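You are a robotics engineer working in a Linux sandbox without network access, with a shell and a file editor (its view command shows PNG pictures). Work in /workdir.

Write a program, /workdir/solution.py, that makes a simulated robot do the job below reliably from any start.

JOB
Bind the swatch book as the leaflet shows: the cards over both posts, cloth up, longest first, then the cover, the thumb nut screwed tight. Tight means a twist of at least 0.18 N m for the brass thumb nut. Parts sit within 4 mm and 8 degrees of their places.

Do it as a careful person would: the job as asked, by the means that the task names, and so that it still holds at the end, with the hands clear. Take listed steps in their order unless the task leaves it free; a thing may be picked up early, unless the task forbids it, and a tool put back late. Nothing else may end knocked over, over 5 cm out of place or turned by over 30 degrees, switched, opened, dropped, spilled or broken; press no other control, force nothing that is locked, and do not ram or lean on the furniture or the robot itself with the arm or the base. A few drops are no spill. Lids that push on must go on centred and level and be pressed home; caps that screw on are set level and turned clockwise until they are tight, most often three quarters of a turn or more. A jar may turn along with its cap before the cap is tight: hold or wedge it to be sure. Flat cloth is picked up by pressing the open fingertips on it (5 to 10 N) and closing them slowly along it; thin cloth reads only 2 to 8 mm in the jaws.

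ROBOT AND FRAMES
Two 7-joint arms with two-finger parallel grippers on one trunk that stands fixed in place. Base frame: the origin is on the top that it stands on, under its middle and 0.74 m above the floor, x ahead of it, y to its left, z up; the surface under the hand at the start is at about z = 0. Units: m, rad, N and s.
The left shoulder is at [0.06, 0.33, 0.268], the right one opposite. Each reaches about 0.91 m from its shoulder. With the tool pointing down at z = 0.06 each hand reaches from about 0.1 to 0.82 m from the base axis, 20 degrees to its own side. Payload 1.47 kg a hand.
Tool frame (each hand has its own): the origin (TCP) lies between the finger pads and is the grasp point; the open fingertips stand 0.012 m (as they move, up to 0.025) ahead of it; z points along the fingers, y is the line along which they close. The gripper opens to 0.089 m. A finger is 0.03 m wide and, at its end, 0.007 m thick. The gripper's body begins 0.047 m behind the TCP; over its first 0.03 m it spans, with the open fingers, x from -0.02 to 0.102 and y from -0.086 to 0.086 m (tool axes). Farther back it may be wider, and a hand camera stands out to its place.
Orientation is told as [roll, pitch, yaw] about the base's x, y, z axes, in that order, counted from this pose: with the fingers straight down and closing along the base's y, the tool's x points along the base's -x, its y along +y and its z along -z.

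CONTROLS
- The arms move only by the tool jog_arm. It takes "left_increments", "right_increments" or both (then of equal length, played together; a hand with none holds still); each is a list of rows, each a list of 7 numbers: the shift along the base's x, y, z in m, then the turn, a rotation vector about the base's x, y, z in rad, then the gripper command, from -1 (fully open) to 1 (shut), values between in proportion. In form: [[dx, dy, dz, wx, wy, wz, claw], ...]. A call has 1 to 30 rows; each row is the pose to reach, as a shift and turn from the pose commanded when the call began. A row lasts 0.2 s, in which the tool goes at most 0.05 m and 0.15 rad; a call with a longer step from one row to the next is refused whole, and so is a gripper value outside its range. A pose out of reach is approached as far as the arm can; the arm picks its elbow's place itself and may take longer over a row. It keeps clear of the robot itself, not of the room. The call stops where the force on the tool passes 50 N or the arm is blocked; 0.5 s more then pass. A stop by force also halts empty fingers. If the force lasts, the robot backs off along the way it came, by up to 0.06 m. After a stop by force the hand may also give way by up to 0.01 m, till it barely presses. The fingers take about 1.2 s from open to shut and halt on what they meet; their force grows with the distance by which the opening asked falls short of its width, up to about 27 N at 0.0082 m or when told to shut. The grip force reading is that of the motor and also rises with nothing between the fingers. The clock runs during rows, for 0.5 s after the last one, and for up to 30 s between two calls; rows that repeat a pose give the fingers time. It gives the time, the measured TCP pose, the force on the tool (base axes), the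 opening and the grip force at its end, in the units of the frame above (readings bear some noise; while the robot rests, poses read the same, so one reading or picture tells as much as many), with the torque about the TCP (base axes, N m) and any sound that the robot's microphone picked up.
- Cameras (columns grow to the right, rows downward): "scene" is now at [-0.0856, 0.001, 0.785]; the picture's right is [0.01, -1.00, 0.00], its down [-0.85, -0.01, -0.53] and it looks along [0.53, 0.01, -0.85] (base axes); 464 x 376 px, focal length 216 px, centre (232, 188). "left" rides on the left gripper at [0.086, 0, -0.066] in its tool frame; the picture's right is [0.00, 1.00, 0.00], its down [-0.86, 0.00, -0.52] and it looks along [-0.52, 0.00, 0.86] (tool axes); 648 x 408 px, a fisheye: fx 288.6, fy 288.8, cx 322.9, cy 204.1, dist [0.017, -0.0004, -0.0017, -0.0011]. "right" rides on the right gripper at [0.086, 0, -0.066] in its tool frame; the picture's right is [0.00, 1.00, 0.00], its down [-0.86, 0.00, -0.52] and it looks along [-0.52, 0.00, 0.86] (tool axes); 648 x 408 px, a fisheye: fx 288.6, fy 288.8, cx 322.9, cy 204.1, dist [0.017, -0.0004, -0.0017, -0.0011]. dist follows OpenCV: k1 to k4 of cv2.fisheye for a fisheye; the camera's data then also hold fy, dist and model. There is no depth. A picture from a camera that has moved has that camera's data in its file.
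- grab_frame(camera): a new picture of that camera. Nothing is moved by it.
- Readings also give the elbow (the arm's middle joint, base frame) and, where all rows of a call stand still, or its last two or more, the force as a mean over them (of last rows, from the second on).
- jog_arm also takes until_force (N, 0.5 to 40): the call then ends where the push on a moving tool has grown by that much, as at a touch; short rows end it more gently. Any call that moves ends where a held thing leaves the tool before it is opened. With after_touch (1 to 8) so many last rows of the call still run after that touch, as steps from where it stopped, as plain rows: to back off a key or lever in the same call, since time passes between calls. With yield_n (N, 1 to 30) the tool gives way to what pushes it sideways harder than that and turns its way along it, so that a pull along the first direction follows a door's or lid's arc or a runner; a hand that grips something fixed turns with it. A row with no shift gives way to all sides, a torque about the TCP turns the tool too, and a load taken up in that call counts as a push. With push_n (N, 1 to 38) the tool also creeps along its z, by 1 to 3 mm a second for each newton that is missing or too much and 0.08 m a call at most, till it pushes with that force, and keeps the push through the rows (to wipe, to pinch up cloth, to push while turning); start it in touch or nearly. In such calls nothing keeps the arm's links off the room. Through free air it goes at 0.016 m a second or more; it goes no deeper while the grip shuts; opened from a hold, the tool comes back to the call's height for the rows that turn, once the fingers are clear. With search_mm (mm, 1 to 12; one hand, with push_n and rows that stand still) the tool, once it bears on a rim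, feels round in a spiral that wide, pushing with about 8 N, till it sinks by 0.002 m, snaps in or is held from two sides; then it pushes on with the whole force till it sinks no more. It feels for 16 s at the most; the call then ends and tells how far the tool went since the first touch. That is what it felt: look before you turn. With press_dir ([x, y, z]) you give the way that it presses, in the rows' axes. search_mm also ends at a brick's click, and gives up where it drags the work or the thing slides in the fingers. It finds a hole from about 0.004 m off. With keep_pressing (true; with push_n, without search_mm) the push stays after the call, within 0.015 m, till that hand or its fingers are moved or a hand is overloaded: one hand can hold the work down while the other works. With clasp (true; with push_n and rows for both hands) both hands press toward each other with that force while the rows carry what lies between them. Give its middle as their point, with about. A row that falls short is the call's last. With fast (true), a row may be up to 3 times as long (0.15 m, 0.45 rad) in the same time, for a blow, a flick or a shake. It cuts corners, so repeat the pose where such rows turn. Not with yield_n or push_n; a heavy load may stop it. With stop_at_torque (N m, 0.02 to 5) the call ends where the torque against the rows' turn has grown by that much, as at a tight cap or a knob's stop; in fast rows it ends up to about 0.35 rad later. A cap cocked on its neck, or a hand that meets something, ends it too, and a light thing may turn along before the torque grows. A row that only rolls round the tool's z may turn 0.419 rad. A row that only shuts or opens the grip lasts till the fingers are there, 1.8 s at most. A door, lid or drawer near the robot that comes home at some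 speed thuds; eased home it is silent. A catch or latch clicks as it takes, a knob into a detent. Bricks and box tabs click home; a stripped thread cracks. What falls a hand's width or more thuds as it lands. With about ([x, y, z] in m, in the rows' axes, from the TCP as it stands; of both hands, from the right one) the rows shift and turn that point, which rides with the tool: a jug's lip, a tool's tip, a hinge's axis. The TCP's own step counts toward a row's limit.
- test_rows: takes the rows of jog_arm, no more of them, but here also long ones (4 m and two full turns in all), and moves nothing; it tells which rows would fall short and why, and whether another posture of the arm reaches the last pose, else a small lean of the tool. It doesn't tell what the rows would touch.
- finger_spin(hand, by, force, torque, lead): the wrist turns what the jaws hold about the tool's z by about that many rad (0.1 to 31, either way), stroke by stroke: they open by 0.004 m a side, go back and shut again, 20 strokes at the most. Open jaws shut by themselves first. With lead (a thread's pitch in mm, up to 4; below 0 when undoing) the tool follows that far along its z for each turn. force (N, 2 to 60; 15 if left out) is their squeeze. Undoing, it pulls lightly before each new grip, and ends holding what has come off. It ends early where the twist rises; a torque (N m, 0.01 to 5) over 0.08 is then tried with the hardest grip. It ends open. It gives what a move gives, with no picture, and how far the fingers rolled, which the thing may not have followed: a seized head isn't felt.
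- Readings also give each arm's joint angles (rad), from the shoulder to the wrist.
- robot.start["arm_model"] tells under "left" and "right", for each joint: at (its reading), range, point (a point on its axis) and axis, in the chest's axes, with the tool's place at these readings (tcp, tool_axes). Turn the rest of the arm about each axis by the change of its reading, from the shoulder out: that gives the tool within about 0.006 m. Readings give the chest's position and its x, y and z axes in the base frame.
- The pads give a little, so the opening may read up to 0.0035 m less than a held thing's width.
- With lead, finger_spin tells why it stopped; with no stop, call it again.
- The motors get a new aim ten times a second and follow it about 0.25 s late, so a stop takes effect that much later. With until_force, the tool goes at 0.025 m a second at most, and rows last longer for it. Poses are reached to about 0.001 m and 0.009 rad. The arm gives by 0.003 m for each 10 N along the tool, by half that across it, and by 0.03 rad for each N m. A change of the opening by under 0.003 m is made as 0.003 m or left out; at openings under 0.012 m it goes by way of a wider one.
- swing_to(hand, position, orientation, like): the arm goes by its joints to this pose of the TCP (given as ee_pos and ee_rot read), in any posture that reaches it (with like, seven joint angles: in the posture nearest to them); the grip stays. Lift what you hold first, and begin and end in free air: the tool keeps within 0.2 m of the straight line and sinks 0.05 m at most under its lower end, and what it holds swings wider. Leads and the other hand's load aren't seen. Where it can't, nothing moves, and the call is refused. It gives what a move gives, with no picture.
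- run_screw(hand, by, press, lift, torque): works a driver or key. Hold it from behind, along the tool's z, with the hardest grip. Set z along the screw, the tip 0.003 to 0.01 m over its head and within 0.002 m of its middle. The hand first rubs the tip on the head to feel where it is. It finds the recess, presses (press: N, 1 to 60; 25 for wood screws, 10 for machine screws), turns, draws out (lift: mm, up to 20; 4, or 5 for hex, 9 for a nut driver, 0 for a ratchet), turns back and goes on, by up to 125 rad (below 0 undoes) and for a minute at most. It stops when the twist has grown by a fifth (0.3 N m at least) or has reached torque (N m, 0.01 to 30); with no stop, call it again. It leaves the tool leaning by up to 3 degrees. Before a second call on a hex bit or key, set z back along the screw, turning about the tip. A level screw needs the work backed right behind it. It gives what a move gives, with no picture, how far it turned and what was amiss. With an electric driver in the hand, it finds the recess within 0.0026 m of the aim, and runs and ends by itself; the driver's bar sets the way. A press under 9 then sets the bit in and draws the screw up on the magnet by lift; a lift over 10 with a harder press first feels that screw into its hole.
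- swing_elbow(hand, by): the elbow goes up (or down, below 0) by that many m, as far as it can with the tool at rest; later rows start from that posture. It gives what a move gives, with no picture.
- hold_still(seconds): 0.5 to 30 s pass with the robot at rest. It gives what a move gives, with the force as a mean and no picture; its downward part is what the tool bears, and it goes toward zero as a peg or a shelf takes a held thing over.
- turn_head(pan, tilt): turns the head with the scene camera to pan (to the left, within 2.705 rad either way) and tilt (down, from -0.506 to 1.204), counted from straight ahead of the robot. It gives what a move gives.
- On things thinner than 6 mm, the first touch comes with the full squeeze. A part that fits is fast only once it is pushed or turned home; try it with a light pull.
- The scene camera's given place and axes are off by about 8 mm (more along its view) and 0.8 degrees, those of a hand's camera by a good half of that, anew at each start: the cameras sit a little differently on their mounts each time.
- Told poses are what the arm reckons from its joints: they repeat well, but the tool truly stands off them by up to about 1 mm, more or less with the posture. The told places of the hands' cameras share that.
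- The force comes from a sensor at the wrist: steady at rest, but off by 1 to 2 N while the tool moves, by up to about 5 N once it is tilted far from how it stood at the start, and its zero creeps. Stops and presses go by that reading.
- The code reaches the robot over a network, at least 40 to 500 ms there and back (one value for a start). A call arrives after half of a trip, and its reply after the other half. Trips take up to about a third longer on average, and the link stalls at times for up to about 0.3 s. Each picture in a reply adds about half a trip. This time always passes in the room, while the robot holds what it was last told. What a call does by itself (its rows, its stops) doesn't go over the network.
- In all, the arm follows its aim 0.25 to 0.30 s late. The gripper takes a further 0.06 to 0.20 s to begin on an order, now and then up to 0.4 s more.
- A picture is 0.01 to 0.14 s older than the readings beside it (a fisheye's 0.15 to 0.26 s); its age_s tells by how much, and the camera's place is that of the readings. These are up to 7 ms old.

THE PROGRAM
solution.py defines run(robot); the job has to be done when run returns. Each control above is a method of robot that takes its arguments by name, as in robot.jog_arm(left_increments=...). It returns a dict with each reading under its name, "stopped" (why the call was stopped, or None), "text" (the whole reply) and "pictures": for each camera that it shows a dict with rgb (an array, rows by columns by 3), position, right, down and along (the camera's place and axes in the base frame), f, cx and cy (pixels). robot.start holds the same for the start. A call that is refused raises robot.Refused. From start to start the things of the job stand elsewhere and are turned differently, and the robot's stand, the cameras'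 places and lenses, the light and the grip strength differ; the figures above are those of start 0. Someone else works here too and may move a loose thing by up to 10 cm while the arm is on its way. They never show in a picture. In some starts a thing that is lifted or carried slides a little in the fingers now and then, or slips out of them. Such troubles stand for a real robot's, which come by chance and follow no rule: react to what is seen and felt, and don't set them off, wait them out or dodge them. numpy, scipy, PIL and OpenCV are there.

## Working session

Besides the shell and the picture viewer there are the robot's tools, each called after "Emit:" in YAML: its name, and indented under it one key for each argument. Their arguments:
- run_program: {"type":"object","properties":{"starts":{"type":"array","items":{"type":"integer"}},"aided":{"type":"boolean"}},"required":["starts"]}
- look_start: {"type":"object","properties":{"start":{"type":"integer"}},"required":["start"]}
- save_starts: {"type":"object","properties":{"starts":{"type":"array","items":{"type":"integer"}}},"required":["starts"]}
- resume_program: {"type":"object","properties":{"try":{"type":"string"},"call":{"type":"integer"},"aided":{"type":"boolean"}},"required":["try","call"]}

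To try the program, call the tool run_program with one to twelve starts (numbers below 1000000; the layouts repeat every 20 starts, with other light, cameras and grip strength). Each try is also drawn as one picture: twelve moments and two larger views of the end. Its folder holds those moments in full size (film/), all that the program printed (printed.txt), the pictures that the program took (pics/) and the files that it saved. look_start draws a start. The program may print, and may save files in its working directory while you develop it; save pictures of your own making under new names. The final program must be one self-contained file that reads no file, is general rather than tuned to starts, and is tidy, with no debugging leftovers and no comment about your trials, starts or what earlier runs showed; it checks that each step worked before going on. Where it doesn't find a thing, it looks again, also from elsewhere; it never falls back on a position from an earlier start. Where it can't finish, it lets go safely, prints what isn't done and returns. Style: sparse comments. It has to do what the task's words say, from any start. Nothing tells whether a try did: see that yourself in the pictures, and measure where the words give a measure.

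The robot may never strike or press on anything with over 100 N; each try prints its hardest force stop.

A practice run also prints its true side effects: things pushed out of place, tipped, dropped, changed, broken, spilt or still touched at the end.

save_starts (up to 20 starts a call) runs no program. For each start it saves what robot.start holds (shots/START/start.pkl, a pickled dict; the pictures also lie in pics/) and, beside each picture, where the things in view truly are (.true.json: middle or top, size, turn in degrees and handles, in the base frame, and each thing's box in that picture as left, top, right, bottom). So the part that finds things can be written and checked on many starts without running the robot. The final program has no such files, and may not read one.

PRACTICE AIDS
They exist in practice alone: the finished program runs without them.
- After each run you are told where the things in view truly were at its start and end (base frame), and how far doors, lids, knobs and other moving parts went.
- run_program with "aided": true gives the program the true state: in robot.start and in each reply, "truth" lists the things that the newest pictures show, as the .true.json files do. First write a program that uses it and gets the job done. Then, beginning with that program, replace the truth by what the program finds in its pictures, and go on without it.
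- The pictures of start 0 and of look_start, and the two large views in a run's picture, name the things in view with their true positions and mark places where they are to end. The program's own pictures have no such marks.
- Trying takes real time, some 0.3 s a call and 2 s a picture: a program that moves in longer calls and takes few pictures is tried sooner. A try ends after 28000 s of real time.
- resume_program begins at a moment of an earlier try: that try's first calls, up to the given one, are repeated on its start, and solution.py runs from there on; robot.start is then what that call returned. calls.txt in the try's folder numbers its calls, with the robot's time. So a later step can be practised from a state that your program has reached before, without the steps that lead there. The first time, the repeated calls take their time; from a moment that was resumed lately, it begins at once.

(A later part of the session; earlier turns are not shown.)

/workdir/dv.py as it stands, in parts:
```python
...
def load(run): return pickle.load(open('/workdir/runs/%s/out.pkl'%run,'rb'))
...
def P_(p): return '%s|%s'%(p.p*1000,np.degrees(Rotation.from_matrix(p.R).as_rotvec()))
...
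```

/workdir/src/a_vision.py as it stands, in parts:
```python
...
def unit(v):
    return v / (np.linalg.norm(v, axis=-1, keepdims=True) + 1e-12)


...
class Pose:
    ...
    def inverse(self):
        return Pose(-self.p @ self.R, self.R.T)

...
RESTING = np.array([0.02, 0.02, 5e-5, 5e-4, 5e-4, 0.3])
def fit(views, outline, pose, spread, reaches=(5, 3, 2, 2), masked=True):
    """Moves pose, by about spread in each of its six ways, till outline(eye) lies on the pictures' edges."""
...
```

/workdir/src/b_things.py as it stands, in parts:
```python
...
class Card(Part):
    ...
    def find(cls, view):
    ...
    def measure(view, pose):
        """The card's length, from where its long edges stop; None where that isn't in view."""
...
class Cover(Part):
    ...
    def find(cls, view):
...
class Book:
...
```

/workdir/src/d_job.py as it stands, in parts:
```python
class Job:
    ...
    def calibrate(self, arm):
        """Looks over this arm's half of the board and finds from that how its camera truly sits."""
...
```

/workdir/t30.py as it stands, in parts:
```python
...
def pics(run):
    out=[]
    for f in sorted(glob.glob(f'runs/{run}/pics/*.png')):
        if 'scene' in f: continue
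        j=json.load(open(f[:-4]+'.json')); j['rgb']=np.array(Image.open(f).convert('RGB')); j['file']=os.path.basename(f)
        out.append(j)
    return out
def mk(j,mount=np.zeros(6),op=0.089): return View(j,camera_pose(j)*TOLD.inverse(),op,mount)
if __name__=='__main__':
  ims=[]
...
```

View /workdir/v/m.png

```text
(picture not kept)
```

```bash
cd /workdir && cat > t34.py <<'P'
from t30 import *
def setup(run,n=14):
    P=pics(run); vl=[mk(j) for j in P[2:8]]; vr=[mk(j) for j in P[8:14]]
    book=next(p for j in P[:2] for p in Book.find(mk(j))); M={}
    for sd,vs in (('left',vl),('right',vr)):
        M[sd]=calibrate(vs); g=[book]+[p for v in vs for p in Book.find(v)]
        book=max((fit(vs[-4:],Book.rim,x,RESTING) for x in g),key=lambda f:f[1])[0]
    return P,M,book
def cached(run):
    f=f'v/c_{run}.pkl'
    if not os.path.exists(f):
        P,M,b=setup(run); pickle.dump((M,b.p,b.R),open(f,'wb'))
    M,p,R=pickle.load(open(f,'rb')); return pics(run),M,Pose(p,R)
def vw(j,M,op=0.089): return mk(j,M['left' if 'left' in j['file'] else 'right'],op)
if __name__=='__main__':
    P,M,book=cached(sys.argv[1]); S=[]
    for j in P[2:14]:
        v=vw(j,M)
        for p in Card.find(v):
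            st=unit(v.at-p.p)[2]
            if st>0.75 and book.inverse()(p.p)[0]<0.104: S.append((round(p.p[1],2),round(p.p[0],2),j['file'],P_(p),round(st,2),Card.measure(v,p)))
    for s in sorted(S): print(s[2:])
P
python3 t34.py 028_start62
```

```text
('012_left.png', '[ 487.67 -187.12   41.24]|[ 0.   -0.    0.42]', np.float64(0.8), None)
('017_left.png', '[ 487.98 -188.04   40.04]|[-0.    0.    0.02]', np.float64(0.79), np.float64(0.139))
('023_right.png', '[ 487.84 -190.71   38.14]|[-0.    0.    0.47]', np.float64(0.78), np.float64(0.139))
('035_right.png', '[ 486.83 -189.69   40.36]|[-0.   -0.   -0.29]', np.float64(0.78), np.float64(0.139))
('023_right.png', '[ 325.9  -105.75   39.32]|[ 0.    0.   -0.07]', np.float64(0.94), np.float64(0.085))
('025_right.png', '[ 326.19 -105.84   40.11]|[ 0.   -0.   -0.18]', np.float64(0.97), None)
('023_right.png', '[ 487.73 -105.89   38.57]|[ 0.    0.   -0.08]', np.float64(0.76), np.float64(0.10600000000000001))
('025_right.png', '[ 486.25 -106.85   42.71]|[-0.   -0.    0.39]', np.float64(0.87), np.float64(0.10500000000000001))
('027_right.png', '[ 486.88 -105.01   40.6 ]|[-0.   0.   0.1]', np.float64(0.76), np.float64(0.10600000000000001))
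('035_right.png', '[ 487.06 -105.24   40.11]|[-0.   -0.   -0.29]', np.float64(0.92), np.float64(0.10600000000000001))
('009_left.png', '[ 327.44 -104.48   38.99]|[-0.   -0.    0.05]', np.float64(0.92), None)
('014_left.png', '[ 327.26 -104.33   39.96]|[0.   0.   0.14]', np.float64(0.88), np.float64(0.084))
('027_right.png', '[ 326.23 -104.93   39.72]|[-0.    0.   -0.23]', np.float64(0.92), None)
('030_right.png', '[ 326.2  -104.25   40.72]|[-0.   -0.   -0.29]', np.float64(0.79), np.float64(0.084))
('009_left.png', '[ 487.62 -103.38   40.97]|[ 0.   -0.    0.21]', np.float64(0.76), np.float64(0.10600000000000001))
('012_left.png', '[ 488.04 -103.63   40.14]|[ 0.   -0.    0.25]', np.float64(0.87), np.float64(0.10600000000000001))
('017_left.png', '[ 487.78 -103.86   39.52]|[-0.   -0.    0.09]', np.float64(0.93), np.float64(0.10600000000000001))
('032_right.png', '[ 487.1  -104.95   40.39]|[-0.   -0.   -0.32]', np.float64(0.79), None)
('009_left.png', '[392.32  84.36  39.28]|[-0.    0.    0.08]', np.float64(0.89), None)
('012_left.png', '[392.    84.21  39.67]|[ 0.   -0.    0.25]', np.float64(0.81), None)
('014_left.png', '[392.43  83.44  40.34]|[ 0.   -0.    0.32]', np.float64(0.79), None)
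('017_left.png', '[392.3   83.97  40.28]|[0.   0.   0.27]', np.float64(0.85), None)
('027_right.png', '[392.22  83.77  39.71]|[0.   0.   0.08]', np.float64(0.89), None)
('030_right.png', '[392.25  84.09  38.97]|[ 0.   -0.   -0.07]', np.float64(0.99), None)
('032_right.png', '[392.05  83.71  39.57]|[-0.   0.  -0.2]', np.float64(0.96), np.float64(0.15000000000000002))
('035_right.png', '[392.68  83.11  40.99]|[ 0.   -0.    0.17]', np.float64(0.85), None)
('014_left.png', '[487.59  84.93  38.54]|[0.   0.   0.23]', np.float64(0.79), np.float64(0.066))
('030_right.png', '[488.12  83.94  39.15]|[-0.   -0.   -0.02]', np.float64(0.88), np.float64(0.066))
('035_right.png', '[487.4   83.63  39.02]|[ 0.   -0.   -0.07]', np.float64(0.93), np.float64(0.057))
('005_left.png', '[391.69  85.78  40.85]|[ 0.   -0.    0.23]', np.float64(0.87), np.float64(0.14900000000000002))
('007_left.png', '[392.57  85.55  40.61]|[ 0.   -0.    0.14]', np.float64(0.95), None)
('007_left.png', '[465.18  85.24  38.3 ]|[  0.     0.   179.79]', np.float64(0.89), np.float64(0.059000000000000004))
('005_left.png', '[488.16  85.47  39.14]|[-0.   -0.    0.27]', np.float64(0.76), np.float64(0.066))
('017_left.png', '[486.99  85.43  37.84]|[-0.   0.   0.3]', np.float64(0.91), np.float64(0.066))
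('005_left.png', '[358.77 169.71  40.76]|[-0.   -0.    0.16]', np.float64(0.94), np.float64(0.117))
('007_left.png', '[359.67 169.7   39.82]|[-0.   -0.    0.34]', np.float64(1.0), None)
('009_left.png', '[359.16 168.04  39.97]|[0.   0.   0.09]', np.float64(0.78), None)
('027_right.png', '[359.54 168.76  39.26]|[0.   0.   0.09]', np.float64(0.78), None)
('005_left.png', '[486.22 170.17  41.12]|[ 0.   -0.    0.69]', np.float64(0.77), np.float64(0.094))
('007_left.png', '[487.35 169.9   41.4 ]|[-0.   -0.    0.09]', np.float64(0.89), np.float64(0.095))
('017_left.png', '[486.73 168.96  39.27]|[0.   0.   0.27]', np.float64(0.77), np.float64(0.095))
('030_right.png', '[487.28 167.58  41.26]|[-0.   -0.   -0.17]', np.float64(0.82), None)
('035_right.png', '[487.63 167.81  39.71]|[ 0.   -0.    0.01]', np.float64(0.79), np.float64(0.095))
('005_left.png', '[315.1  254.06  39.1 ]|[0.   0.   0.32]', np.float64(0.93), np.float64(0.07300000000000001))
('005_left.png', '[486.17 254.28  40.77]|[ 0.   -0.    0.54]', np.float64(0.75), None)
('007_left.png', '[486.51 253.19  43.57]|[-0.   -0.    0.49]', np.float64(0.86), np.float64(0.131))
```

```bash
cd /workdir && wc -l src/*.py && cat src/a_vision.py
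```

```text
  304 src/a_vision.py
  299 src/b_things.py
  129 src/c_arm.py
  595 src/d_job.py
   54 src/z_dev.py
 1381 total
"""Binds the swatch book: cards (longest first) and cover over both posts, then the thumb nut."""
import contextlib
import copy

import cv2
import numpy as np
from scipy.optimize import least_squares
from scipy.spatial.transform import Rotation

# Sizes of the things, in m. A part's frame has its origin in the top of its front hole,
# x toward its head end and z up; the book's origin is the foot of its threaded post.
CARD_COUNT = 9
WIDTH = 0.052
HEAD = 0.016
PIN = -0.024
CLOTH = -0.031
CARD_THICK, COVER_THICK, NUT_THICK = 0.004, 0.008, 0.015
NUT_RADIUS, BOSS_RADIUS, BOSS_HEIGHT = 0.014, 0.007, 0.004
BOOK_WIDTH, BOOK_LENGTH, BOOK_HEAD = 0.066, 0.168, 0.024
POST_HEIGHT, PIN_HEIGHT = 0.057, 0.044
BOARD_TOP, RISER_TOP, BOOK_TOP = 0.027, 0.036, 0.037
BOARD_EXTENT = 0.074, -0.194, 0.31
RISER_WIDTH, RISER_INSET, FENCE_WIDTH = 0.028, 0.006, 0.015
THREAD_PITCH, THREAD_LEAD_IN = 0.001, 0.007

FULL_OPENING = 0.089
CARRY_HEIGHT = 0.14
WORK_POSTURE = [1.07, -0.5, -0.41, 2.12, -0.19, 1.48, -2.42]
SNUG, TIGHT_ENOUGH, TIGHT = 0.12, 0.2, 0.25

UP, DOWN = 1, -1
X, Y, Z = np.eye(3)


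def unit(v):
    return v / (np.linalg.norm(v, axis=-1, keepdims=True) + 1e-12)


def turn(rotvec):
    return Rotation.from_rotvec(rotvec).as_matrix()


def wrap(angle):
    return (angle + np.pi) % (2 * np.pi) - np.pi


class Pose:
    def __init__(self, p=(0, 0, 0), R=np.eye(3)):
        self.p, self.R = np.array(p, float), np.array(R, float)

    @classmethod
    def flat(cls, p, yaw=0.0):
        return cls(p, turn(yaw * Z))

    def __call__(self, points):
        return np.asarray(points, float) @ self.R.T + self.p

    def __mul__(self, other):
        return Pose(self(other.p), self.R @ other.R)

    def inverse(self):
        return Pose(-self.p @ self.R, self.R.T)

    def nudged(self, step):
        """Shifted by step[:3] and turned by step[3:], both in its own axes."""
        return Pose(self(step[:3]), self.R @ turn(step[3:]))

    def shifted(self, shift):
        return Pose(self.p + shift, self.R)

    def leaning_at_most(self, limit):
        level = turn(self.yaw * Z)
        lean = Rotation.from_matrix(level.T @ self.R).as_rotvec()
        return Pose(self.p, level @ turn(lean * min(1, limit / (np.linalg.norm(lean) + 1e-9))))

    def step_to(self, other):
        rest = self.inverse() * other
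        return np.r_[rest.p, Rotation.from_matrix(rest.R).as_rotvec()]

    @property
    def yaw(self):
        return np.arctan2(self.R[1, 0], self.R[0, 0])

    @property
    def tilt(self):
        return np.arccos(np.clip(self.R[2, 2], -1, 1))


class View:
    """A hand camera's picture, with the hand that took it."""

    def __init__(self, picture, hand, opening, mount=np.zeros(6)):
        self.picture, self.hand = picture, hand
        self.image = cv2.GaussianBlur(picture["rgb"].astype(np.float32), (0, 0), 0.7)
        self.remount(mount)
        self.frame = np.zeros(self.image.shape[:2], np.uint8)
        cv2.circle(self.frame, (round(picture["cx"]), round(picture["cy"])), 312, 1, -1)
        self.frame[:3] = self.frame[-3:] = 0
        self.clear = self.frame.copy()
        for side in (-1, 1):
            tip = [(x, side * (opening / 2 + y), -0.027) for x in (-0.019, 0.019) for y in (-0.003, 0.011)]
            root = [(x, side * (opening / 2 + y), 0.045) for x in (-0.02, 0.02) for y in (-0.003, 0.04)]
            outline = cv2.convexHull(self.project(hand(tip + root)).astype(np.int32))
            cv2.fillConvexPoly(self.clear, outline, 0)

    def remount(self, mount):
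        told = np.array([self.picture[k] for k in ("right", "down", "along")], float)
        self.axes = turn(mount[3:]) @ told
        self.at = np.asarray(self.picture["position"], float) + mount[:3] @ told

    def project(self, points):
        c, pic = (points - self.at) @ self.axes.T, self.picture
        radius = np.hypot(c[..., 0], c[..., 1]) + 1e-12
        angle = np.minimum(np.arctan2(radius, c[..., 2]), 1.5)
        scale = angle * np.polyval([*pic["dist"][::-1], 1], angle ** 2) / radius
        return np.stack([pic["cx"] + pic["f"] * scale * c[..., 0], pic["cy"] + pic["fy"] * scale * c[..., 1]], -1)

    def sample(self, pixels, image=None):
        image = self.image if image is None else image
        grid = pixels.reshape(-1, pixels.shape[-2], 2).astype(np.float32)
        return cv2.remap(image, grid, None, cv2.INTER_LINEAR).reshape(pixels.shape[:-1] + image.shape[2:])

    def colours(self, points):
        return self.sample(self.project(points))

    def sees(self, points):
        return self.sample(self.project(points), self.clear) > 0

    def seen_colours(self, points):
        return self.colours(points)[self.sees(points)]

    def without(self, borders):
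        """The same view with what lies inside these borders counted as hidden."""
        view = copy.copy(self)
        view.clear = self.clear.copy()
        for border in borders:
            cv2.fillPoly(view.clear, [self.project(border).round().astype(np.int32)], 0)
        return view

    def plan(self, z, reach=0.34, cell=0.001):
        """The level plane at height z as seen from above: its points, their colours, and which are in view."""
        steps = np.arange(-reach, reach, cell)
        middle = self.at + 0.3 * reach * self.hand.R[:, 0]
        x, y = np.meshgrid(middle[0] + steps, middle[1] + steps, indexing="ij")
        points = np.stack([x, y, np.full_like(x, z)], -1)
        pixels = self.project(points)
        steep = unit(self.at - points)[..., 2] > 0.4
        return points, self.sample(pixels), (self.sample(pixels, self.clear) > 0) & steep


# An outline is an array of rows: point, tangent and polarity. Polarity 1 says that it is
# brighter to the left of the tangent, -1 darker, 0 that the colour changes either way.
def line(a, b, polarity, z=0.0, spacing=0.003):
    a, b = np.array([*a, z]), np.array([*b, z])
    count = max(2, round(np.linalg.norm(b - a) / spacing))
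    return np.array([[*(a + (b - a) * s), *unit(b - a), polarity] for s in (np.arange(count) + 0.5) / count])


def arc(x, radius, polarity, z=0.0, start=0.0, end=2 * np.pi, count=12):
    angles = start + (end - start) * (np.arange(count) + 0.5) / count
    return np.array([[x + radius * np.cos(a), radius * np.sin(a), z, -np.sin(a), np.cos(a), 0, polarity]
                     for a in angles])


def upright(x, y, low, high, polarity):
    heights = np.linspace(low, high, max(2, round((high - low) / 0.0015)))
    return np.array([[x, y, z, 0, 0, 1, polarity] for z in heights])


def box_edges(eye, front, rear, half):
    """The four sides of a rectangle, anticlockwise, each with whether its face is turned to the eye."""
    corners = np.array([(front, -half), (front, half), (rear, half), (rear, -half)])
    for a, b in zip(corners, np.roll(corners, -1, 0)):
        along = unit(b - a)
        yield a + 0.002 * along, b - 0.002 * along, (eye[:2] - a) @ [along[1], -along[0]] > -0.001


class Edges:
    """Where a picture shows the points of an outline."""

    def __init__(self, view, outline, pose, reach, masked=True):
        points = pose(outline[:, :3])
        pixels = view.project(points)
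        along = unit(view.project(points + 1e-4 * outline[:, 3:6] @ pose.R.T) - pixels)
        left = np.stack([along[:, 1], -along[:, 0]], -1)
        steps = np.arange(-reach - 1, reach + 1.01, 0.5)
        scan = pixels[:, None] + steps[:, None] * left[:, None]
        profile = sum(view.sample(scan + s * along[:, None]) for s in (-0.8, 0, 0.8)) / 3
        slope = profile[:, 2:] - profile[:, :-2]
        polarity = outline[:, 6:7]
        strength = np.where(polarity == 0, np.linalg.norm(slope, axis=-1) / 3 ** 0.5,
                            polarity * (slope @ [0.05, 0.25, 0.7]))
        peaks = (strength[:, 1:-1] >= strength[:, :-2]) & (strength[:, 1:-1] > strength[:, 2:])
        merit = np.sqrt(np.maximum(strength[:, 1:-1], 0)) * peaks * np.exp(-0.5 * (steps[2:-2] / reach) ** 2)
        best, rows = merit.argmax(1) + 1, np.arange(len(points))
        before, peak, after = (strength[rows, best + k] for k in (-1, 0, 1))
        offset = steps[best + 1] + 0.25 * (before - after) / np.minimum(before - 2 * peak + after, -1e-6)
        contrast = peak / (profile[rows, best + 1].mean(-1) + 25)
        visible = view.sample(pixels, view.clear if masked else view.frame) > 0
        found = visible & (merit.max(1) > 0) & (peak > -0.25 * strength.min(1))
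        self.view, self.points, self.left, self.visible = view, outline[:, :3], left, visible
        self.pixels = pixels + np.where(found, offset, 0)[:, None] * left
        self.weight = found * np.clip((contrast - 0.008) / 0.04, 0, 1)

    def errors(self, pose):
        return ((self.view.project(pose(self.points)) - self.pixels) * self.left).sum(-1)

    def support(self, pose):
        """The share of the visible outline that lies on an edge."""
        hits = np.minimum(2 * self.weight, 1) * (np.abs(self.errors(pose)) < 1.0)
        return hits.sum() / max(self.visible.sum(), 0.5 * len(hits))


FREE = np.array([0.02, 0.02, 0.02, 0.2, 0.2, 0.3])
LEVEL = np.array([0.02, 0.02, 0.02, 1e-4, 1e-4, 0.3])
RESTING = np.array([0.02, 0.02, 5e-5, 5e-4, 5e-4, 0.3])


def fit(views, outline, pose, spread, reaches=(5, 3, 2, 2), masked=True):
    """Moves pose, by about spread in each of its six ways, till outline(eye) lies on the pictures' edges."""
    step = np.zeros(6)
    for reach in reaches:
        now = pose.nudged(step)
        found = [Edges(v, outline(now.inverse()(v.at)), now, reach, masked) for v in views]
        weight = np.concatenate([e.weight for e in found])

        def errors(s):
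            moved = pose.nudged(s)
            return np.concatenate([e.errors(moved) for e in found])

        slopes = np.stack([(errors(step + d) - errors(step)) / 1e-5 for d in np.eye(6) * 1e-5], -1)
        for scale in (0.5, 0.3, 0.2):
            error = errors(step)
            w = weight / (1 + (error / (scale * reach)) ** 2) ** 2
            normal = slopes.T @ (slopes * w[:, None]) + np.diag(1 / spread ** 2)
            step = step - np.linalg.solve(normal, slopes.T @ (w * error) + step / spread ** 2)
    pose = pose.nudged(step)
    return pose, np.mean([e.support(pose) for e in found])


def patch(x0, x1, y0, y1, z=0.0, cell=0.002):
    x, y = np.meshgrid(np.arange(x0, x1 + 1e-6, cell), np.arange(y0, y1 + 1e-6, cell), indexing="ij")
    return np.stack([x, y, np.full_like(x, z)], -1)


def disc(radius):
    return cv2.getStructuringElement(cv2.MORPH_ELLIPSE, (2 * radius + 1, 2 * radius + 1))


def dark_spots(points, colours, valid):
    grey = cv2.GaussianBlur(colours.mean(-1), (0, 0), 1.2)
    around = cv2.morphologyEx(grey, cv2.MORPH_CLOSE, disc(6))
    angles = np.arange(12) * np.pi / 6
    ring = np.min([np.roll(grey, (round(6 * np.cos(a)), round(6 * np.sin(a))), (0, 1)) for a in angles], 0)
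    depth = (np.minimum(ring, around) - grey) / (around + 10)
    inside = cv2.erode(valid.astype(np.uint8), disc(6)) > 0
    return points[(depth == cv2.dilate(depth, disc(5))) & (depth > 0.08) & inside]


def at_height(view, point, z):
    return view.at + (point - view.at) * (z - view.at[2]) / (point[2] - view.at[2])


def dark_boxes(view, z, width, length):
    """Poses at the middles of dark rectangles of about this size, x along their length."""
    points, colours, valid = view.plan(z, cell=0.002)
    grey = cv2.GaussianBlur(colours.max(-1), (0, 0), 1)
    light = np.percentile(grey[valid], 75)
    boxes = []
    for share in np.arange(0.75, 0.2, -0.06):
        dark = cv2.morphologyEx(((grey < share * light) & valid).astype(np.uint8), cv2.MORPH_OPEN, disc(5))
        for contour in cv2.findContours(dark, cv2.RETR_EXTERNAL, cv2.CHAIN_APPROX_SIMPLE)[0]:
            corners = points[0, 0, :2] + 0.002 * cv2.boxPoints(cv2.minAreaRect(contour))[:, ::-1]
            short, long = sorted((corners[1] - corners[0], corners[2] - corners[1]), key=np.linalg.norm)
            sizes = np.linalg.norm([short, long], axis=1) / [width, length]
            pose = Pose.flat([*corners.mean(0), z], np.arctan2(long[1], long[0]))
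            if 0.72 < sizes.min() and sizes.max() < 1.3 and all(np.linalg.norm(pose.p - b.p) > 0.004 for b in boxes):
                boxes.append(pose)
    return boxes


def brassiness(colours):
    red, green, blue = np.moveaxis(colours, -1, 0)
    return (np.minimum(red, 1.4 * green) - blue) / (red + blue + 20)


def settled(view, outline, pose):
    """Fits a thing that lies somewhere, as level unless it clearly leans."""
    level = fit([view], outline, pose, LEVEL) if pose.tilt < 0.02 else (pose, 0)
    free = fit([view], outline, pose, FREE, (7, 5, 3, 2, 2))
    if free[0].tilt < 0.05 and free[1] > level[1]:
        level = fit([view], outline, Pose.flat(free[0].p, free[0].yaw), LEVEL)
    return level if level[1] > free[1] - 0.08 and (free[0].tilt < 0.05 or level[1] > 0.88) else free


def distinct(view, fits):
    """The best of the fits for each place in the picture."""
    kept, places = [], []
    for pose, _ in sorted(fits, key=lambda f: -f[1]):
        place = at_height(view, pose(PIN / 2 * X), RISER_TOP)
        if all(np.linalg.norm(place - other) > 0.027 for other in places):
            kept.append(pose)
            places.append(place)
    return kept
```

```bash
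cd /workdir && cat src/b_things.py
```

```text
class Part:
    """A loose part. Its face is UP or DOWN; either way its pose has z out of the side that lies uppermost."""
    width, grip_at, stands_on = WIDTH, -0.007, RISER_TOP

    def __init__(self, name, pose):
        self.name, self.pose, self.face, self.missed = name, pose, UP, False
        self.home = Pose.flat([*pose.p[:2], self.stands_on + self.thick], pose.yaw)

    @property
    def extent(self):
        """Its front end, rear end and half width."""
        return HEAD, HEAD - self.length, self.width / 2

    def border(self, margin):
        front, rear, half = self.extent
        sides = box_edges(Z, front + margin, rear - margin, half + margin)
        return self.pose(np.vstack([line(a, b, 0)[:, :3] for a, b, _ in sides]))

    def underside(self):
        front, rear, half = self.extent
        return self.pose(patch(rear, front, -half, half, -self.thick, 0.004))


class Card(Part):
    thick = CARD_THICK

    def __init__(self, pose, length, cloth):
        super().__init__(f"the {length * 1000:.0f} mm card", pose)
        self.length, self.cloth, self.rivals = length, cloth, []

    @staticmethod
    def head(eye=None):
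        w = WIDTH / 2
        return np.vstack([line((HEAD, -w + 0.002), (HEAD, w - 0.002), 0),
                          line((CLOTH, w - 0.002), (CLOTH, -w + 0.002), 0),
                          line((HEAD - 0.008, w), (CLOTH + 0.002, w), 1),
                          line((CLOTH + 0.002, -w), (HEAD - 0.008, -w), 1),
                          arc(0, 0.0035, -1), arc(PIN, 0.003, -1)])

    def outline(self, eye):
        w, tail = WIDTH / 2, max(HEAD - self.length + 0.005, -0.09)
        return np.vstack([self.head(), line((CLOTH - 0.002, w), (tail, w), 0, spacing=0.006),
                          line((tail, -w), (CLOTH - 0.002, -w), 0, spacing=0.006)])

    @classmethod
    def find(cls, view):
        z = RISER_TOP + CARD_THICK
        spots = dark_spots(*view.plan(z))
        gaps = np.linalg.norm(spots[:, None] - spots[None], axis=-1)
        fits = []
        for i, j in zip(*np.nonzero((gaps > 0.017) & (gaps < 0.036))):
            height = np.clip(view.at[2] - (view.at[2] - z) * -PIN / gaps[i, j], 0, 0.09)
            front, rear = at_height(view, spots[i], height), at_height(view, spots[j], height)
            pose = Pose.flat(front, np.arctan2(*(front - rear)[1::-1]))
            if cls.has_head(view, pose):
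                pose, support = settled(view, cls.head, pose)
                holes = Edges(view, cls.head()[-24:], pose, 2).support(pose)
                if support > 0.7 and holes > 0.7 and -0.015 < pose.p[2] < 0.11 and cls.has_head(view, pose):
                    fits.append((pose, support))
        return distinct(view, fits)

    @staticmethod
    def has_head(view, pose):
        middle = view.seen_colours(pose(patch(-0.018, -0.006, -0.009, 0.009, cell=0.003)))
        if len(middle) < 20:
            return False
        white = np.median(middle, 0)
        halves = [np.vstack([middle, view.seen_colours(pose(patch(-0.027, 0.012, y, y + 0.012, cell=0.003)))])
                  for y in (-0.019, 0.007)]
        even = max(np.mean(np.abs(half - white).max(-1) < 0.25 * white.max()) for half in halves)
        bright = white[2] > 0.75 * np.percentile(view.image[::8, ::8, 2], 60)
        return even > 0.85 and bright and white[2] > 0.55 * white[0]

    @staticmethod
    def cloth_colour(view, pose):
        """The cloth's hue and lightness against the white of the head; None where that isn't in view."""
        cloth, white = (view.seen_colours(pose(np.vstack([patch(x, x + 0.004, y, y + 0.016, cell=0.001)
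                                                          for y in (-0.022, 0.006)])))
                        for x in (CLOTH - 0.0065, CLOTH + 0.0025))
        if min(len(cloth), len(white)) < 80:
            return None
        red, green, blue = cloth.mean(0) / (white.mean(0) + 1)
        return np.array([red - green, green - blue, (red + green + blue) / 12])

    @staticmethod
    def measure(view, pose):
        """The card's length, from where its long edges stop; None where that isn't in view."""
        strip = pose(patch(-0.17, CLOTH - 0.003, -0.03, 0.03, cell=0.001))[::-1]
        shade = np.log(cv2.blur(view.colours(strip), (1, 3)) + 20)
        steps = [shade[:, 6:9].mean(1) - shade[:, :3].mean(1), shade[:, -9:-6].mean(1) - shade[:, -3:].mean(1)]
        contrast = np.mean([np.linalg.norm(step, axis=-1) for step in steps], 0)
        ends = np.nonzero(np.convolve(contrast < 0.35 * np.median(contrast[:10]), np.ones(6), "valid") == 6)[0]
        if not len(ends) or not view.sees(strip[:ends[0] + 6]).all():
            return None
        across = np.linalg.norm(np.gradient(shade[:, 10:-10].mean(1), axis=0), axis=-1)
        first = max(ends[0] - 15, 0)
        return HEAD - CLOTH + 0.004 + 0.001 * (first + across[first:ends[0] + 4].argmax())

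    def face_at(self, view, pose):
        """Which of its faces this card shows at pose; None if it is another thing."""
        cloth, length = self.cloth_colour(view, pose), self.measure(view, pose)
        if cloth is None or not self.has_head(view, pose):
            return None
        if cloth[2] > 0.19 and cloth[0] < 0.05 and cloth[0] + cloth[1] < 0.05:
            return DOWN if length is None or abs(length - self.length) < 0.008 else None

        def unlikeness(card):
            longer = min(abs(length - card.length) / 0.008, 1) if length else 0
            elsewhere = np.linalg.norm(pose.p - card.pose.p) > 0.008
            return np.linalg.norm(cloth - card.cloth) / 0.05 + longer + 0.7 * elsewhere

        return UP if min(self.rivals, key=unlikeness) is self else None


class Cover(Part):
    length, thick, grip_at = WIDTH, COVER_THICK, -0.01

    @staticmethod
    def outline(eye):
        sides = box_edges(eye, HEAD, HEAD - WIDTH, WIDTH / 2)
        return np.vstack([line(a, b, -1, -COVER_THICK * facing, 0.002) for a, b, facing in sides])

    @staticmethod
    def ways(pose):
        middle = Pose((HEAD - WIDTH / 2) * X)
        return [pose * middle * Pose.flat((0, 0, 0), k * np.pi / 2) * middle.inverse() for k in range(4)]

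    @classmethod
    def find(cls, view):
        fits = []
        for box in dark_boxes(view, RISER_TOP + COVER_THICK, WIDTH, WIDTH):
            pose, support = settled(view, cls.outline, box * Pose((WIDTH / 2 - HEAD) * X))
            pose = max(cls.ways(pose), key=lambda way: cls.is_lettered(view, way) + 2 * cls.holes(view, way))
            whole = view.sees(pose(cls.outline(Z)[:, :3])).mean() > 0.9
            if whole and support > 0.65 and -0.015 < pose.p[2] < 0.11 and cls.face_at(view, pose):
                fits.append((pose, support))
        return distinct(view, fits)

    @staticmethod
    def holes(view, pose):
        return Edges(view, np.vstack([arc(0, 0.0035, 0), arc(PIN, 0.003, 0)]), pose, 2).support(pose)

    @staticmethod
    def is_lettered(view, pose):
        """Whether a gold line of print runs along the rear edge."""
        red, _, blue = view.colours(pose(patch(-0.032, -0.012, -0.02, 0.02, cell=0.001))).mean(1).T
        gold = red - blue
        return gold[:5].max() - np.median(gold[6:]) > 0.15 * (np.median(red[6:]) + 20)

    @classmethod
    def face_at(cls, view, pose):
        face = view.colours(pose(patch(-0.022, 0.012, -0.021, 0.021)))
        black, light = np.median(face, (0, 1)), np.percentile(view.image[::8, ::8].max(-1), 75)
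        plain = np.mean(np.abs(face - black).max(-1) < 0.08 * light)
        if plain < 0.75 or black.max() > 0.55 * light or np.ptp(black) > 0.13 * light:
            return None
        if cls.is_lettered(view, pose):
            return UP
        return DOWN if cls.holes(view, pose) > 0.55 else None


class Nut(Part):
    width = length = 2 * NUT_RADIUS
    thick, grip_at, stands_on = NUT_THICK, 0.0, BOARD_TOP
    extent = NUT_RADIUS, -NUT_RADIUS, NUT_RADIUS

    @staticmethod
    def lying(face):
        """Its outline when it lies with that face up; underneath it has a boss."""
        def outline(eye):
            near, radius = np.arctan2(eye[1], eye[0]), NUT_RADIUS - 0.0002
            top = 0 if face == UP else -BOSS_HEIGHT
            edges = [arc(0, radius, 0, top, count=36), arc(0, 0.0031, 0, count=16),
                     arc(0, radius, 0, top + BOSS_HEIGHT - NUT_THICK, near - 1.1, near + 1.1)]
            return np.vstack(edges + [arc(0, BOSS_RADIUS, 0, 0, near - 1.2, near + 1.2)] * (face == DOWN))
        return outline

    def outline(self, eye):
        return self.lying(self.face)(eye)

    @classmethod
    def find(cls, view):
        fits = []
        for spot in dark_spots(*view.plan(BOARD_TOP + NUT_THICK)):
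            if cls.is_brass(view, Pose(spot)):
                starts = [Pose(at_height(view, spot, z + NUT_THICK)) for z in (BOARD_TOP, 0, 0.04, 0.06, 0.08)]
                tries = [fit([view], cls.lying(face), start, RESTING) for start in starts for face in (UP, DOWN)]
                pose, support = next(f for f in tries if f[1] > max(other[1] for other in tries) - 0.03)
                if support > 0.7 and -0.005 < pose.p[2] < 0.12:
                    fits.append((Pose(pose.p), support))
        return distinct(view, fits)

    @staticmethod
    def is_brass(view, pose):
        ring = view.colours(pose(np.vstack([arc(0, r, 0)[:, :3] for r in (0.006, 0.009)])))
        brass = np.median(ring, 0)
        return brassiness(brass) > 0.4 and np.mean(np.abs(ring - brass).max(-1) < 0.25 * brass.max()) > 0.7

    @classmethod
    def face_at(cls, view, pose):
        if not cls.is_brass(view, pose):
            return None
        return max((UP, DOWN), key=lambda face: fit([view], cls.lying(face), pose, LEVEL)[1] + 0.02 * face)


class Book:
    extent = BOOK_HEAD, BOOK_HEAD - BOOK_LENGTH, BOOK_WIDTH / 2

    def __init__(self, pose):
        self.pose, self.stack = pose, []

    @property
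    def height(self):
        return sum(part.thick for part in self.stack)

    def seat(self, part):
        return self.pose * Pose((self.height + part.thick) * Z)

    def put_on(self, part):
        part.pose = self.seat(part)
        self.stack.append(part)

    @classmethod
    def rim(cls, eye):
        return np.vstack([line(a, b, -1, spacing=0.005) for a, b, _ in box_edges(eye, *cls.extent)])

    def posts(self, eye):
        low = self.height + 0.002 if self.stack else 0.015
        against_white = bool(self.stack) and isinstance(self.stack[-1], Card)
        edges = []
        for x, radius, high in ((0, 0.003, POST_HEIGHT - 0.002), (PIN, 0.0025, PIN_HEIGHT - 0.006)):
            aside = radius * unit(np.cross(Z, eye - x * X))
            if high > low:
                edges += [upright(x + s * aside[0], s * aside[1], low, high, -s * against_white) for s in (-1, 1)]
        return np.vstack(edges)

    @classmethod
    def find(cls, view):
        """The bare back with its posts."""
        def brass(pose):
            axes = [upright(x, 0, 0.02, high, 0)[:, :3] for x, high in ((0, POST_HEIGHT), (PIN, PIN_HEIGHT))]
            pixels = view.project(pose(np.vstack(axes)))
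            nearby = pixels + np.mgrid[-2:3, -2:3].reshape(2, -1).T[:, None]
            return brassiness(view.sample(nearby)).max(0).mean()

        middle = Pose((BOOK_HEAD - BOOK_LENGTH / 2) * X)
        fits = []
        for box in dark_boxes(view, BOOK_TOP, BOOK_WIDTH, BOOK_LENGTH):
            pose, support = fit([view], cls.rim, box * middle.inverse(), LEVEL)
            ways = [pose * middle * Pose.flat((0, 0, 0), yaw) * middle.inverse() for yaw in (0, np.pi)]
            without, pose = sorted(ways, key=brass)
            if support > 0.7 and brass(pose) > brass(without) + 0.05:
                fits.append((Pose.flat(at_height(view, pose.p, BOOK_TOP), pose.yaw), support))
        return distinct(view, fits)


def within(points, extent, margin=0.0):
    front, rear, half = extent
    x, y = points[..., 0], points[..., 1]
    return (x < front + margin) & (x > rear - margin) & (np.abs(y) < half + margin)


def calibrate(views):
    """Finds how the camera sits on its mount from the cards that several pictures show; None if they disagree."""
    corners = patch(CLOTH, HEAD, -WIDTH / 2, WIDTH / 2, cell=0.023).reshape(-1, 3)
    places, sightings = [], []
    for view in views:
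        for pose in Card.find(view):
            gaps = [np.linalg.norm(pose.p[:2] - place[:2]) for place in places]
            if min(gaps, default=1) > 0.025:
                gaps.append(0)
                places.append([*pose.p, pose.yaw])
            sightings.append([view, np.argmin(gaps), pose])
    if len(sightings) < len(places) + 8:
        return None

    def errors(values):
        mount, slack, at = values[:6], values[6:6 + 6 * len(views)], values[6 + 6 * len(views):].reshape(-1, 4)
        for view, own in zip(views, slack.reshape(-1, 6)):
            view.remount(mount + own * [3e-4, 3e-4, 3e-4, 1e-3, 1e-3, 1e-3])
        laid = [Pose.flat(place[:3], place[3])(corners) for place in at]
        seen = [(view.project(laid[i]) - pixels).ravel() / 0.4 for (view, i, _), pixels in zip(sightings, shown)]
        return np.concatenate([*seen, slack, (at[:, 2] - RISER_TOP - CARD_THICK) / 0.0002, mount / 0.03])

    values = np.r_[np.zeros(6 + 6 * len(views)), np.ravel(places)]
    for loss in ("soft_l1", "cauchy"):
        for sighting in sightings:
            view, _, pose = sighting
            sighting[2] = fit([view], Card.head, Pose.flat(pose.p, pose.yaw), LEVEL, (8, 4, 2, 2))[0]
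        shown = [view.project(pose(corners)) for view, _, pose in sightings]
        rays = [view.axes @ (pose.p - view.at) for view, _, pose in sightings]
        values = least_squares(errors, values, loss=loss, x_scale="jac", max_nfev=25).x
        scatter = np.median(np.abs(errors(values)))
        for view in views:
            view.remount(values[:6])
        for sighting, ray in zip(sightings, rays):
            view, _, pose = sighting
            sighting[2] = Pose(view.at + ray @ view.axes, pose.R)
    return values[:6] if scatter < 1 else None
```

```bash
cd /workdir && cat src/c_arm.py
```

```text
class Unfinished(Exception):
    pass


def tip_reach(opening):
    """How far the fingertips stand ahead of the TCP."""
    return np.interp(opening, [0.028, 0.042, 0.052, 0.056, 0.066, 0.089],
                     [0.0245, 0.0237, 0.0224, 0.0218, 0.0198, 0.012])


def camera_pose(picture):
    return Pose(picture["position"], np.array([picture[k] for k in ("right", "down", "along")]).T)


class Arm:
    """One arm. Its hand's pose is level, x away from its camera, when the fingers point straight down."""

    def __init__(self, robot, side):
        self.robot, self.side, self.reply = robot, side, robot.start
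        self.sign = 1 if side == "left" else -1  # its own side, and the way in which its wrist has room
        self.aim, self.spin, self.claw = self.pose, self.pose.yaw, -1.0
        self.camera = self.pose.inverse() * camera_pose(robot.start["pictures"][side])
        self.mount = np.zeros(6)
        self.part = self.held = None
        self.seen = False

    def read(self, name):
        return np.array(self.reply[f"{self.side}_{name}"], float)

    @property
    def pose(self):
        return Pose(self.read("ee_pos"), Rotation.from_euler("xyz", self.read("ee_rot")).as_matrix())

    @property
    def opening(self):
        return float(self.read("opening"))

    @property
    def twist(self):
        return self.read("wrist_torque")[2]

    def view(self, picture):
        return View(picture, camera_pose(picture) * self.camera.inverse(), self.opening, self.mount)

    def look(self):
        return self.view(self.robot.grab_frame(camera=self.side)["pictures"][self.side])

    def move(self, goal=None, opening=None, step=0.04, rest=0, **options):
        """One straight move from the pose last commanded; returns why it was stopped, if it was."""
        start, goal = self.aim, goal or self.aim
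        if opening is not None:
            self.claw = float(np.clip(1 - 2 * opening / FULL_OPENING, -1, 1))
        whole = np.r_[goal.p - start.p, Rotation.from_matrix(goal.R @ start.R.T).as_rotvec()]
        count = np.ceil(max(np.linalg.norm(whole[:3]) / step, np.linalg.norm(whole[3:]) / 0.14))
        count = int(np.clip(count, 1, 30 - rest))
        rows = [[*(whole * min(k / count, 1)).tolist(), self.claw] for k in range(1, count + rest + 1)]
        self.reply = self.robot.jog_arm(**{f"{self.side}_increments": rows}, **options)
        stopped = self.reply["stopped"]
        self.spin += wrap(self.pose.yaw - self.spin)
        self.aim = goal
        if stopped and "line" in stopped:
            way = unit(whole[:3])
            self.aim = Pose(start.p + way * ((self.pose.p - start.p) @ way), goal.R)
        elif stopped or "push_n" in options or "short" in self.reply["text"] or not self.is_at(goal, 0.008):
            self.aim = self.pose
        return stopped

    def is_at(self, pose, tolerance=0.005):
        miss = self.pose.step_to(pose)
        return np.linalg.norm(miss[:3]) < tolerance and np.linalg.norm(miss[3:]) < 10 * tolerance

    def unwind(self):
        """Swings an arm whose joints stand far from the working posture into it, so that the wrist has room."""
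        for y, z in ((0.2, 0.33), (0.27, 0.33), (0.15, 0.4)):
            if np.abs(self.read("joint angles") - WORK_POSTURE).max() > 1.5:
                with contextlib.suppress(self.robot.Refused):
                    self.reply = self.robot.swing_to(hand=self.side, position=[0.36, y * self.sign, z],
                                                     orientation=[0, 0, 0], like=WORK_POSTURE)
                self.aim, self.spin = self.pose, self.pose.yaw

    def spin_to_torque(self, torque, pitch):
        """Turns the nut between the fingers clockwise with the hardest grip. True if the twist rose to torque."""
        self.reply = self.robot.finger_spin(hand=self.side, by=2, force=30, torque=torque, lead=1000 * pitch)
        self.aim = self.pose
        self.spin += wrap(self.pose.yaw - self.spin)
        return "rose to the torque" in self.reply["text"]

    def rise(self, height=CARRY_HEIGHT, **options):
        if self.aim.p[2] < height - 0.003:
            return self.move(Pose([*self.aim.p[:2], height], self.aim.R), **options)

    def travel(self, goal, opening=None, spin=None):
        """Goes to goal over the top of everything, the wrist turning the way that it can. True if it got there."""
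        if self.rise(min(goal.p[2], CARRY_HEIGHT)):
            return False
        ways = [goal.yaw] if spin is None else [spin]
        if spin is None and goal.yaw * self.sign < -0.1:
            ways = [way for way in (goal.yaw, goal.yaw + 2 * np.pi * self.sign) if way * self.sign > -1.5]
        for way in ways:
            start, turned = self.aim, way - self.spin
            legs = int(abs(turned) // 2.5) + 1
            for share in np.arange(1, legs + 1) / legs:
                leg = Pose(start.p + share * (goal.p - start.p), turn((share - 1) * turned * Z) @ goal.R)
                if self.move(leg, opening, rest=2 * (share == 1)):
                    return False
            if self.is_at(goal):
                return True
        return False

    def grip(self, part):
        self.move(opening=0, rest=2)
        return -0.004 < self.opening - part.width < 0.003

    def take(self, part, pose):
        """Notes that the fingers have shut on part at pose, which centres it and sets it square to them."""
        held = self.pose.inverse() * pose
        askew = wrap(4 * held.yaw) / 4 if isinstance(part, Cover) else held.yaw
        square = turn(-askew * Z) @ held.R
        self.part, self.held = part, Pose([held.p[0], -square[1, 0] * np.mean(part.extent[:2]), held.p[2]], square)

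    def holding(self):
        return self.part is not None and self.opening > self.part.width - 0.005

    def let_go(self, opening):
        self.part = self.held = None
        for _ in range(3):
            self.move(opening=opening, rest=1)
            if self.opening > opening - 0.003:
                break
```

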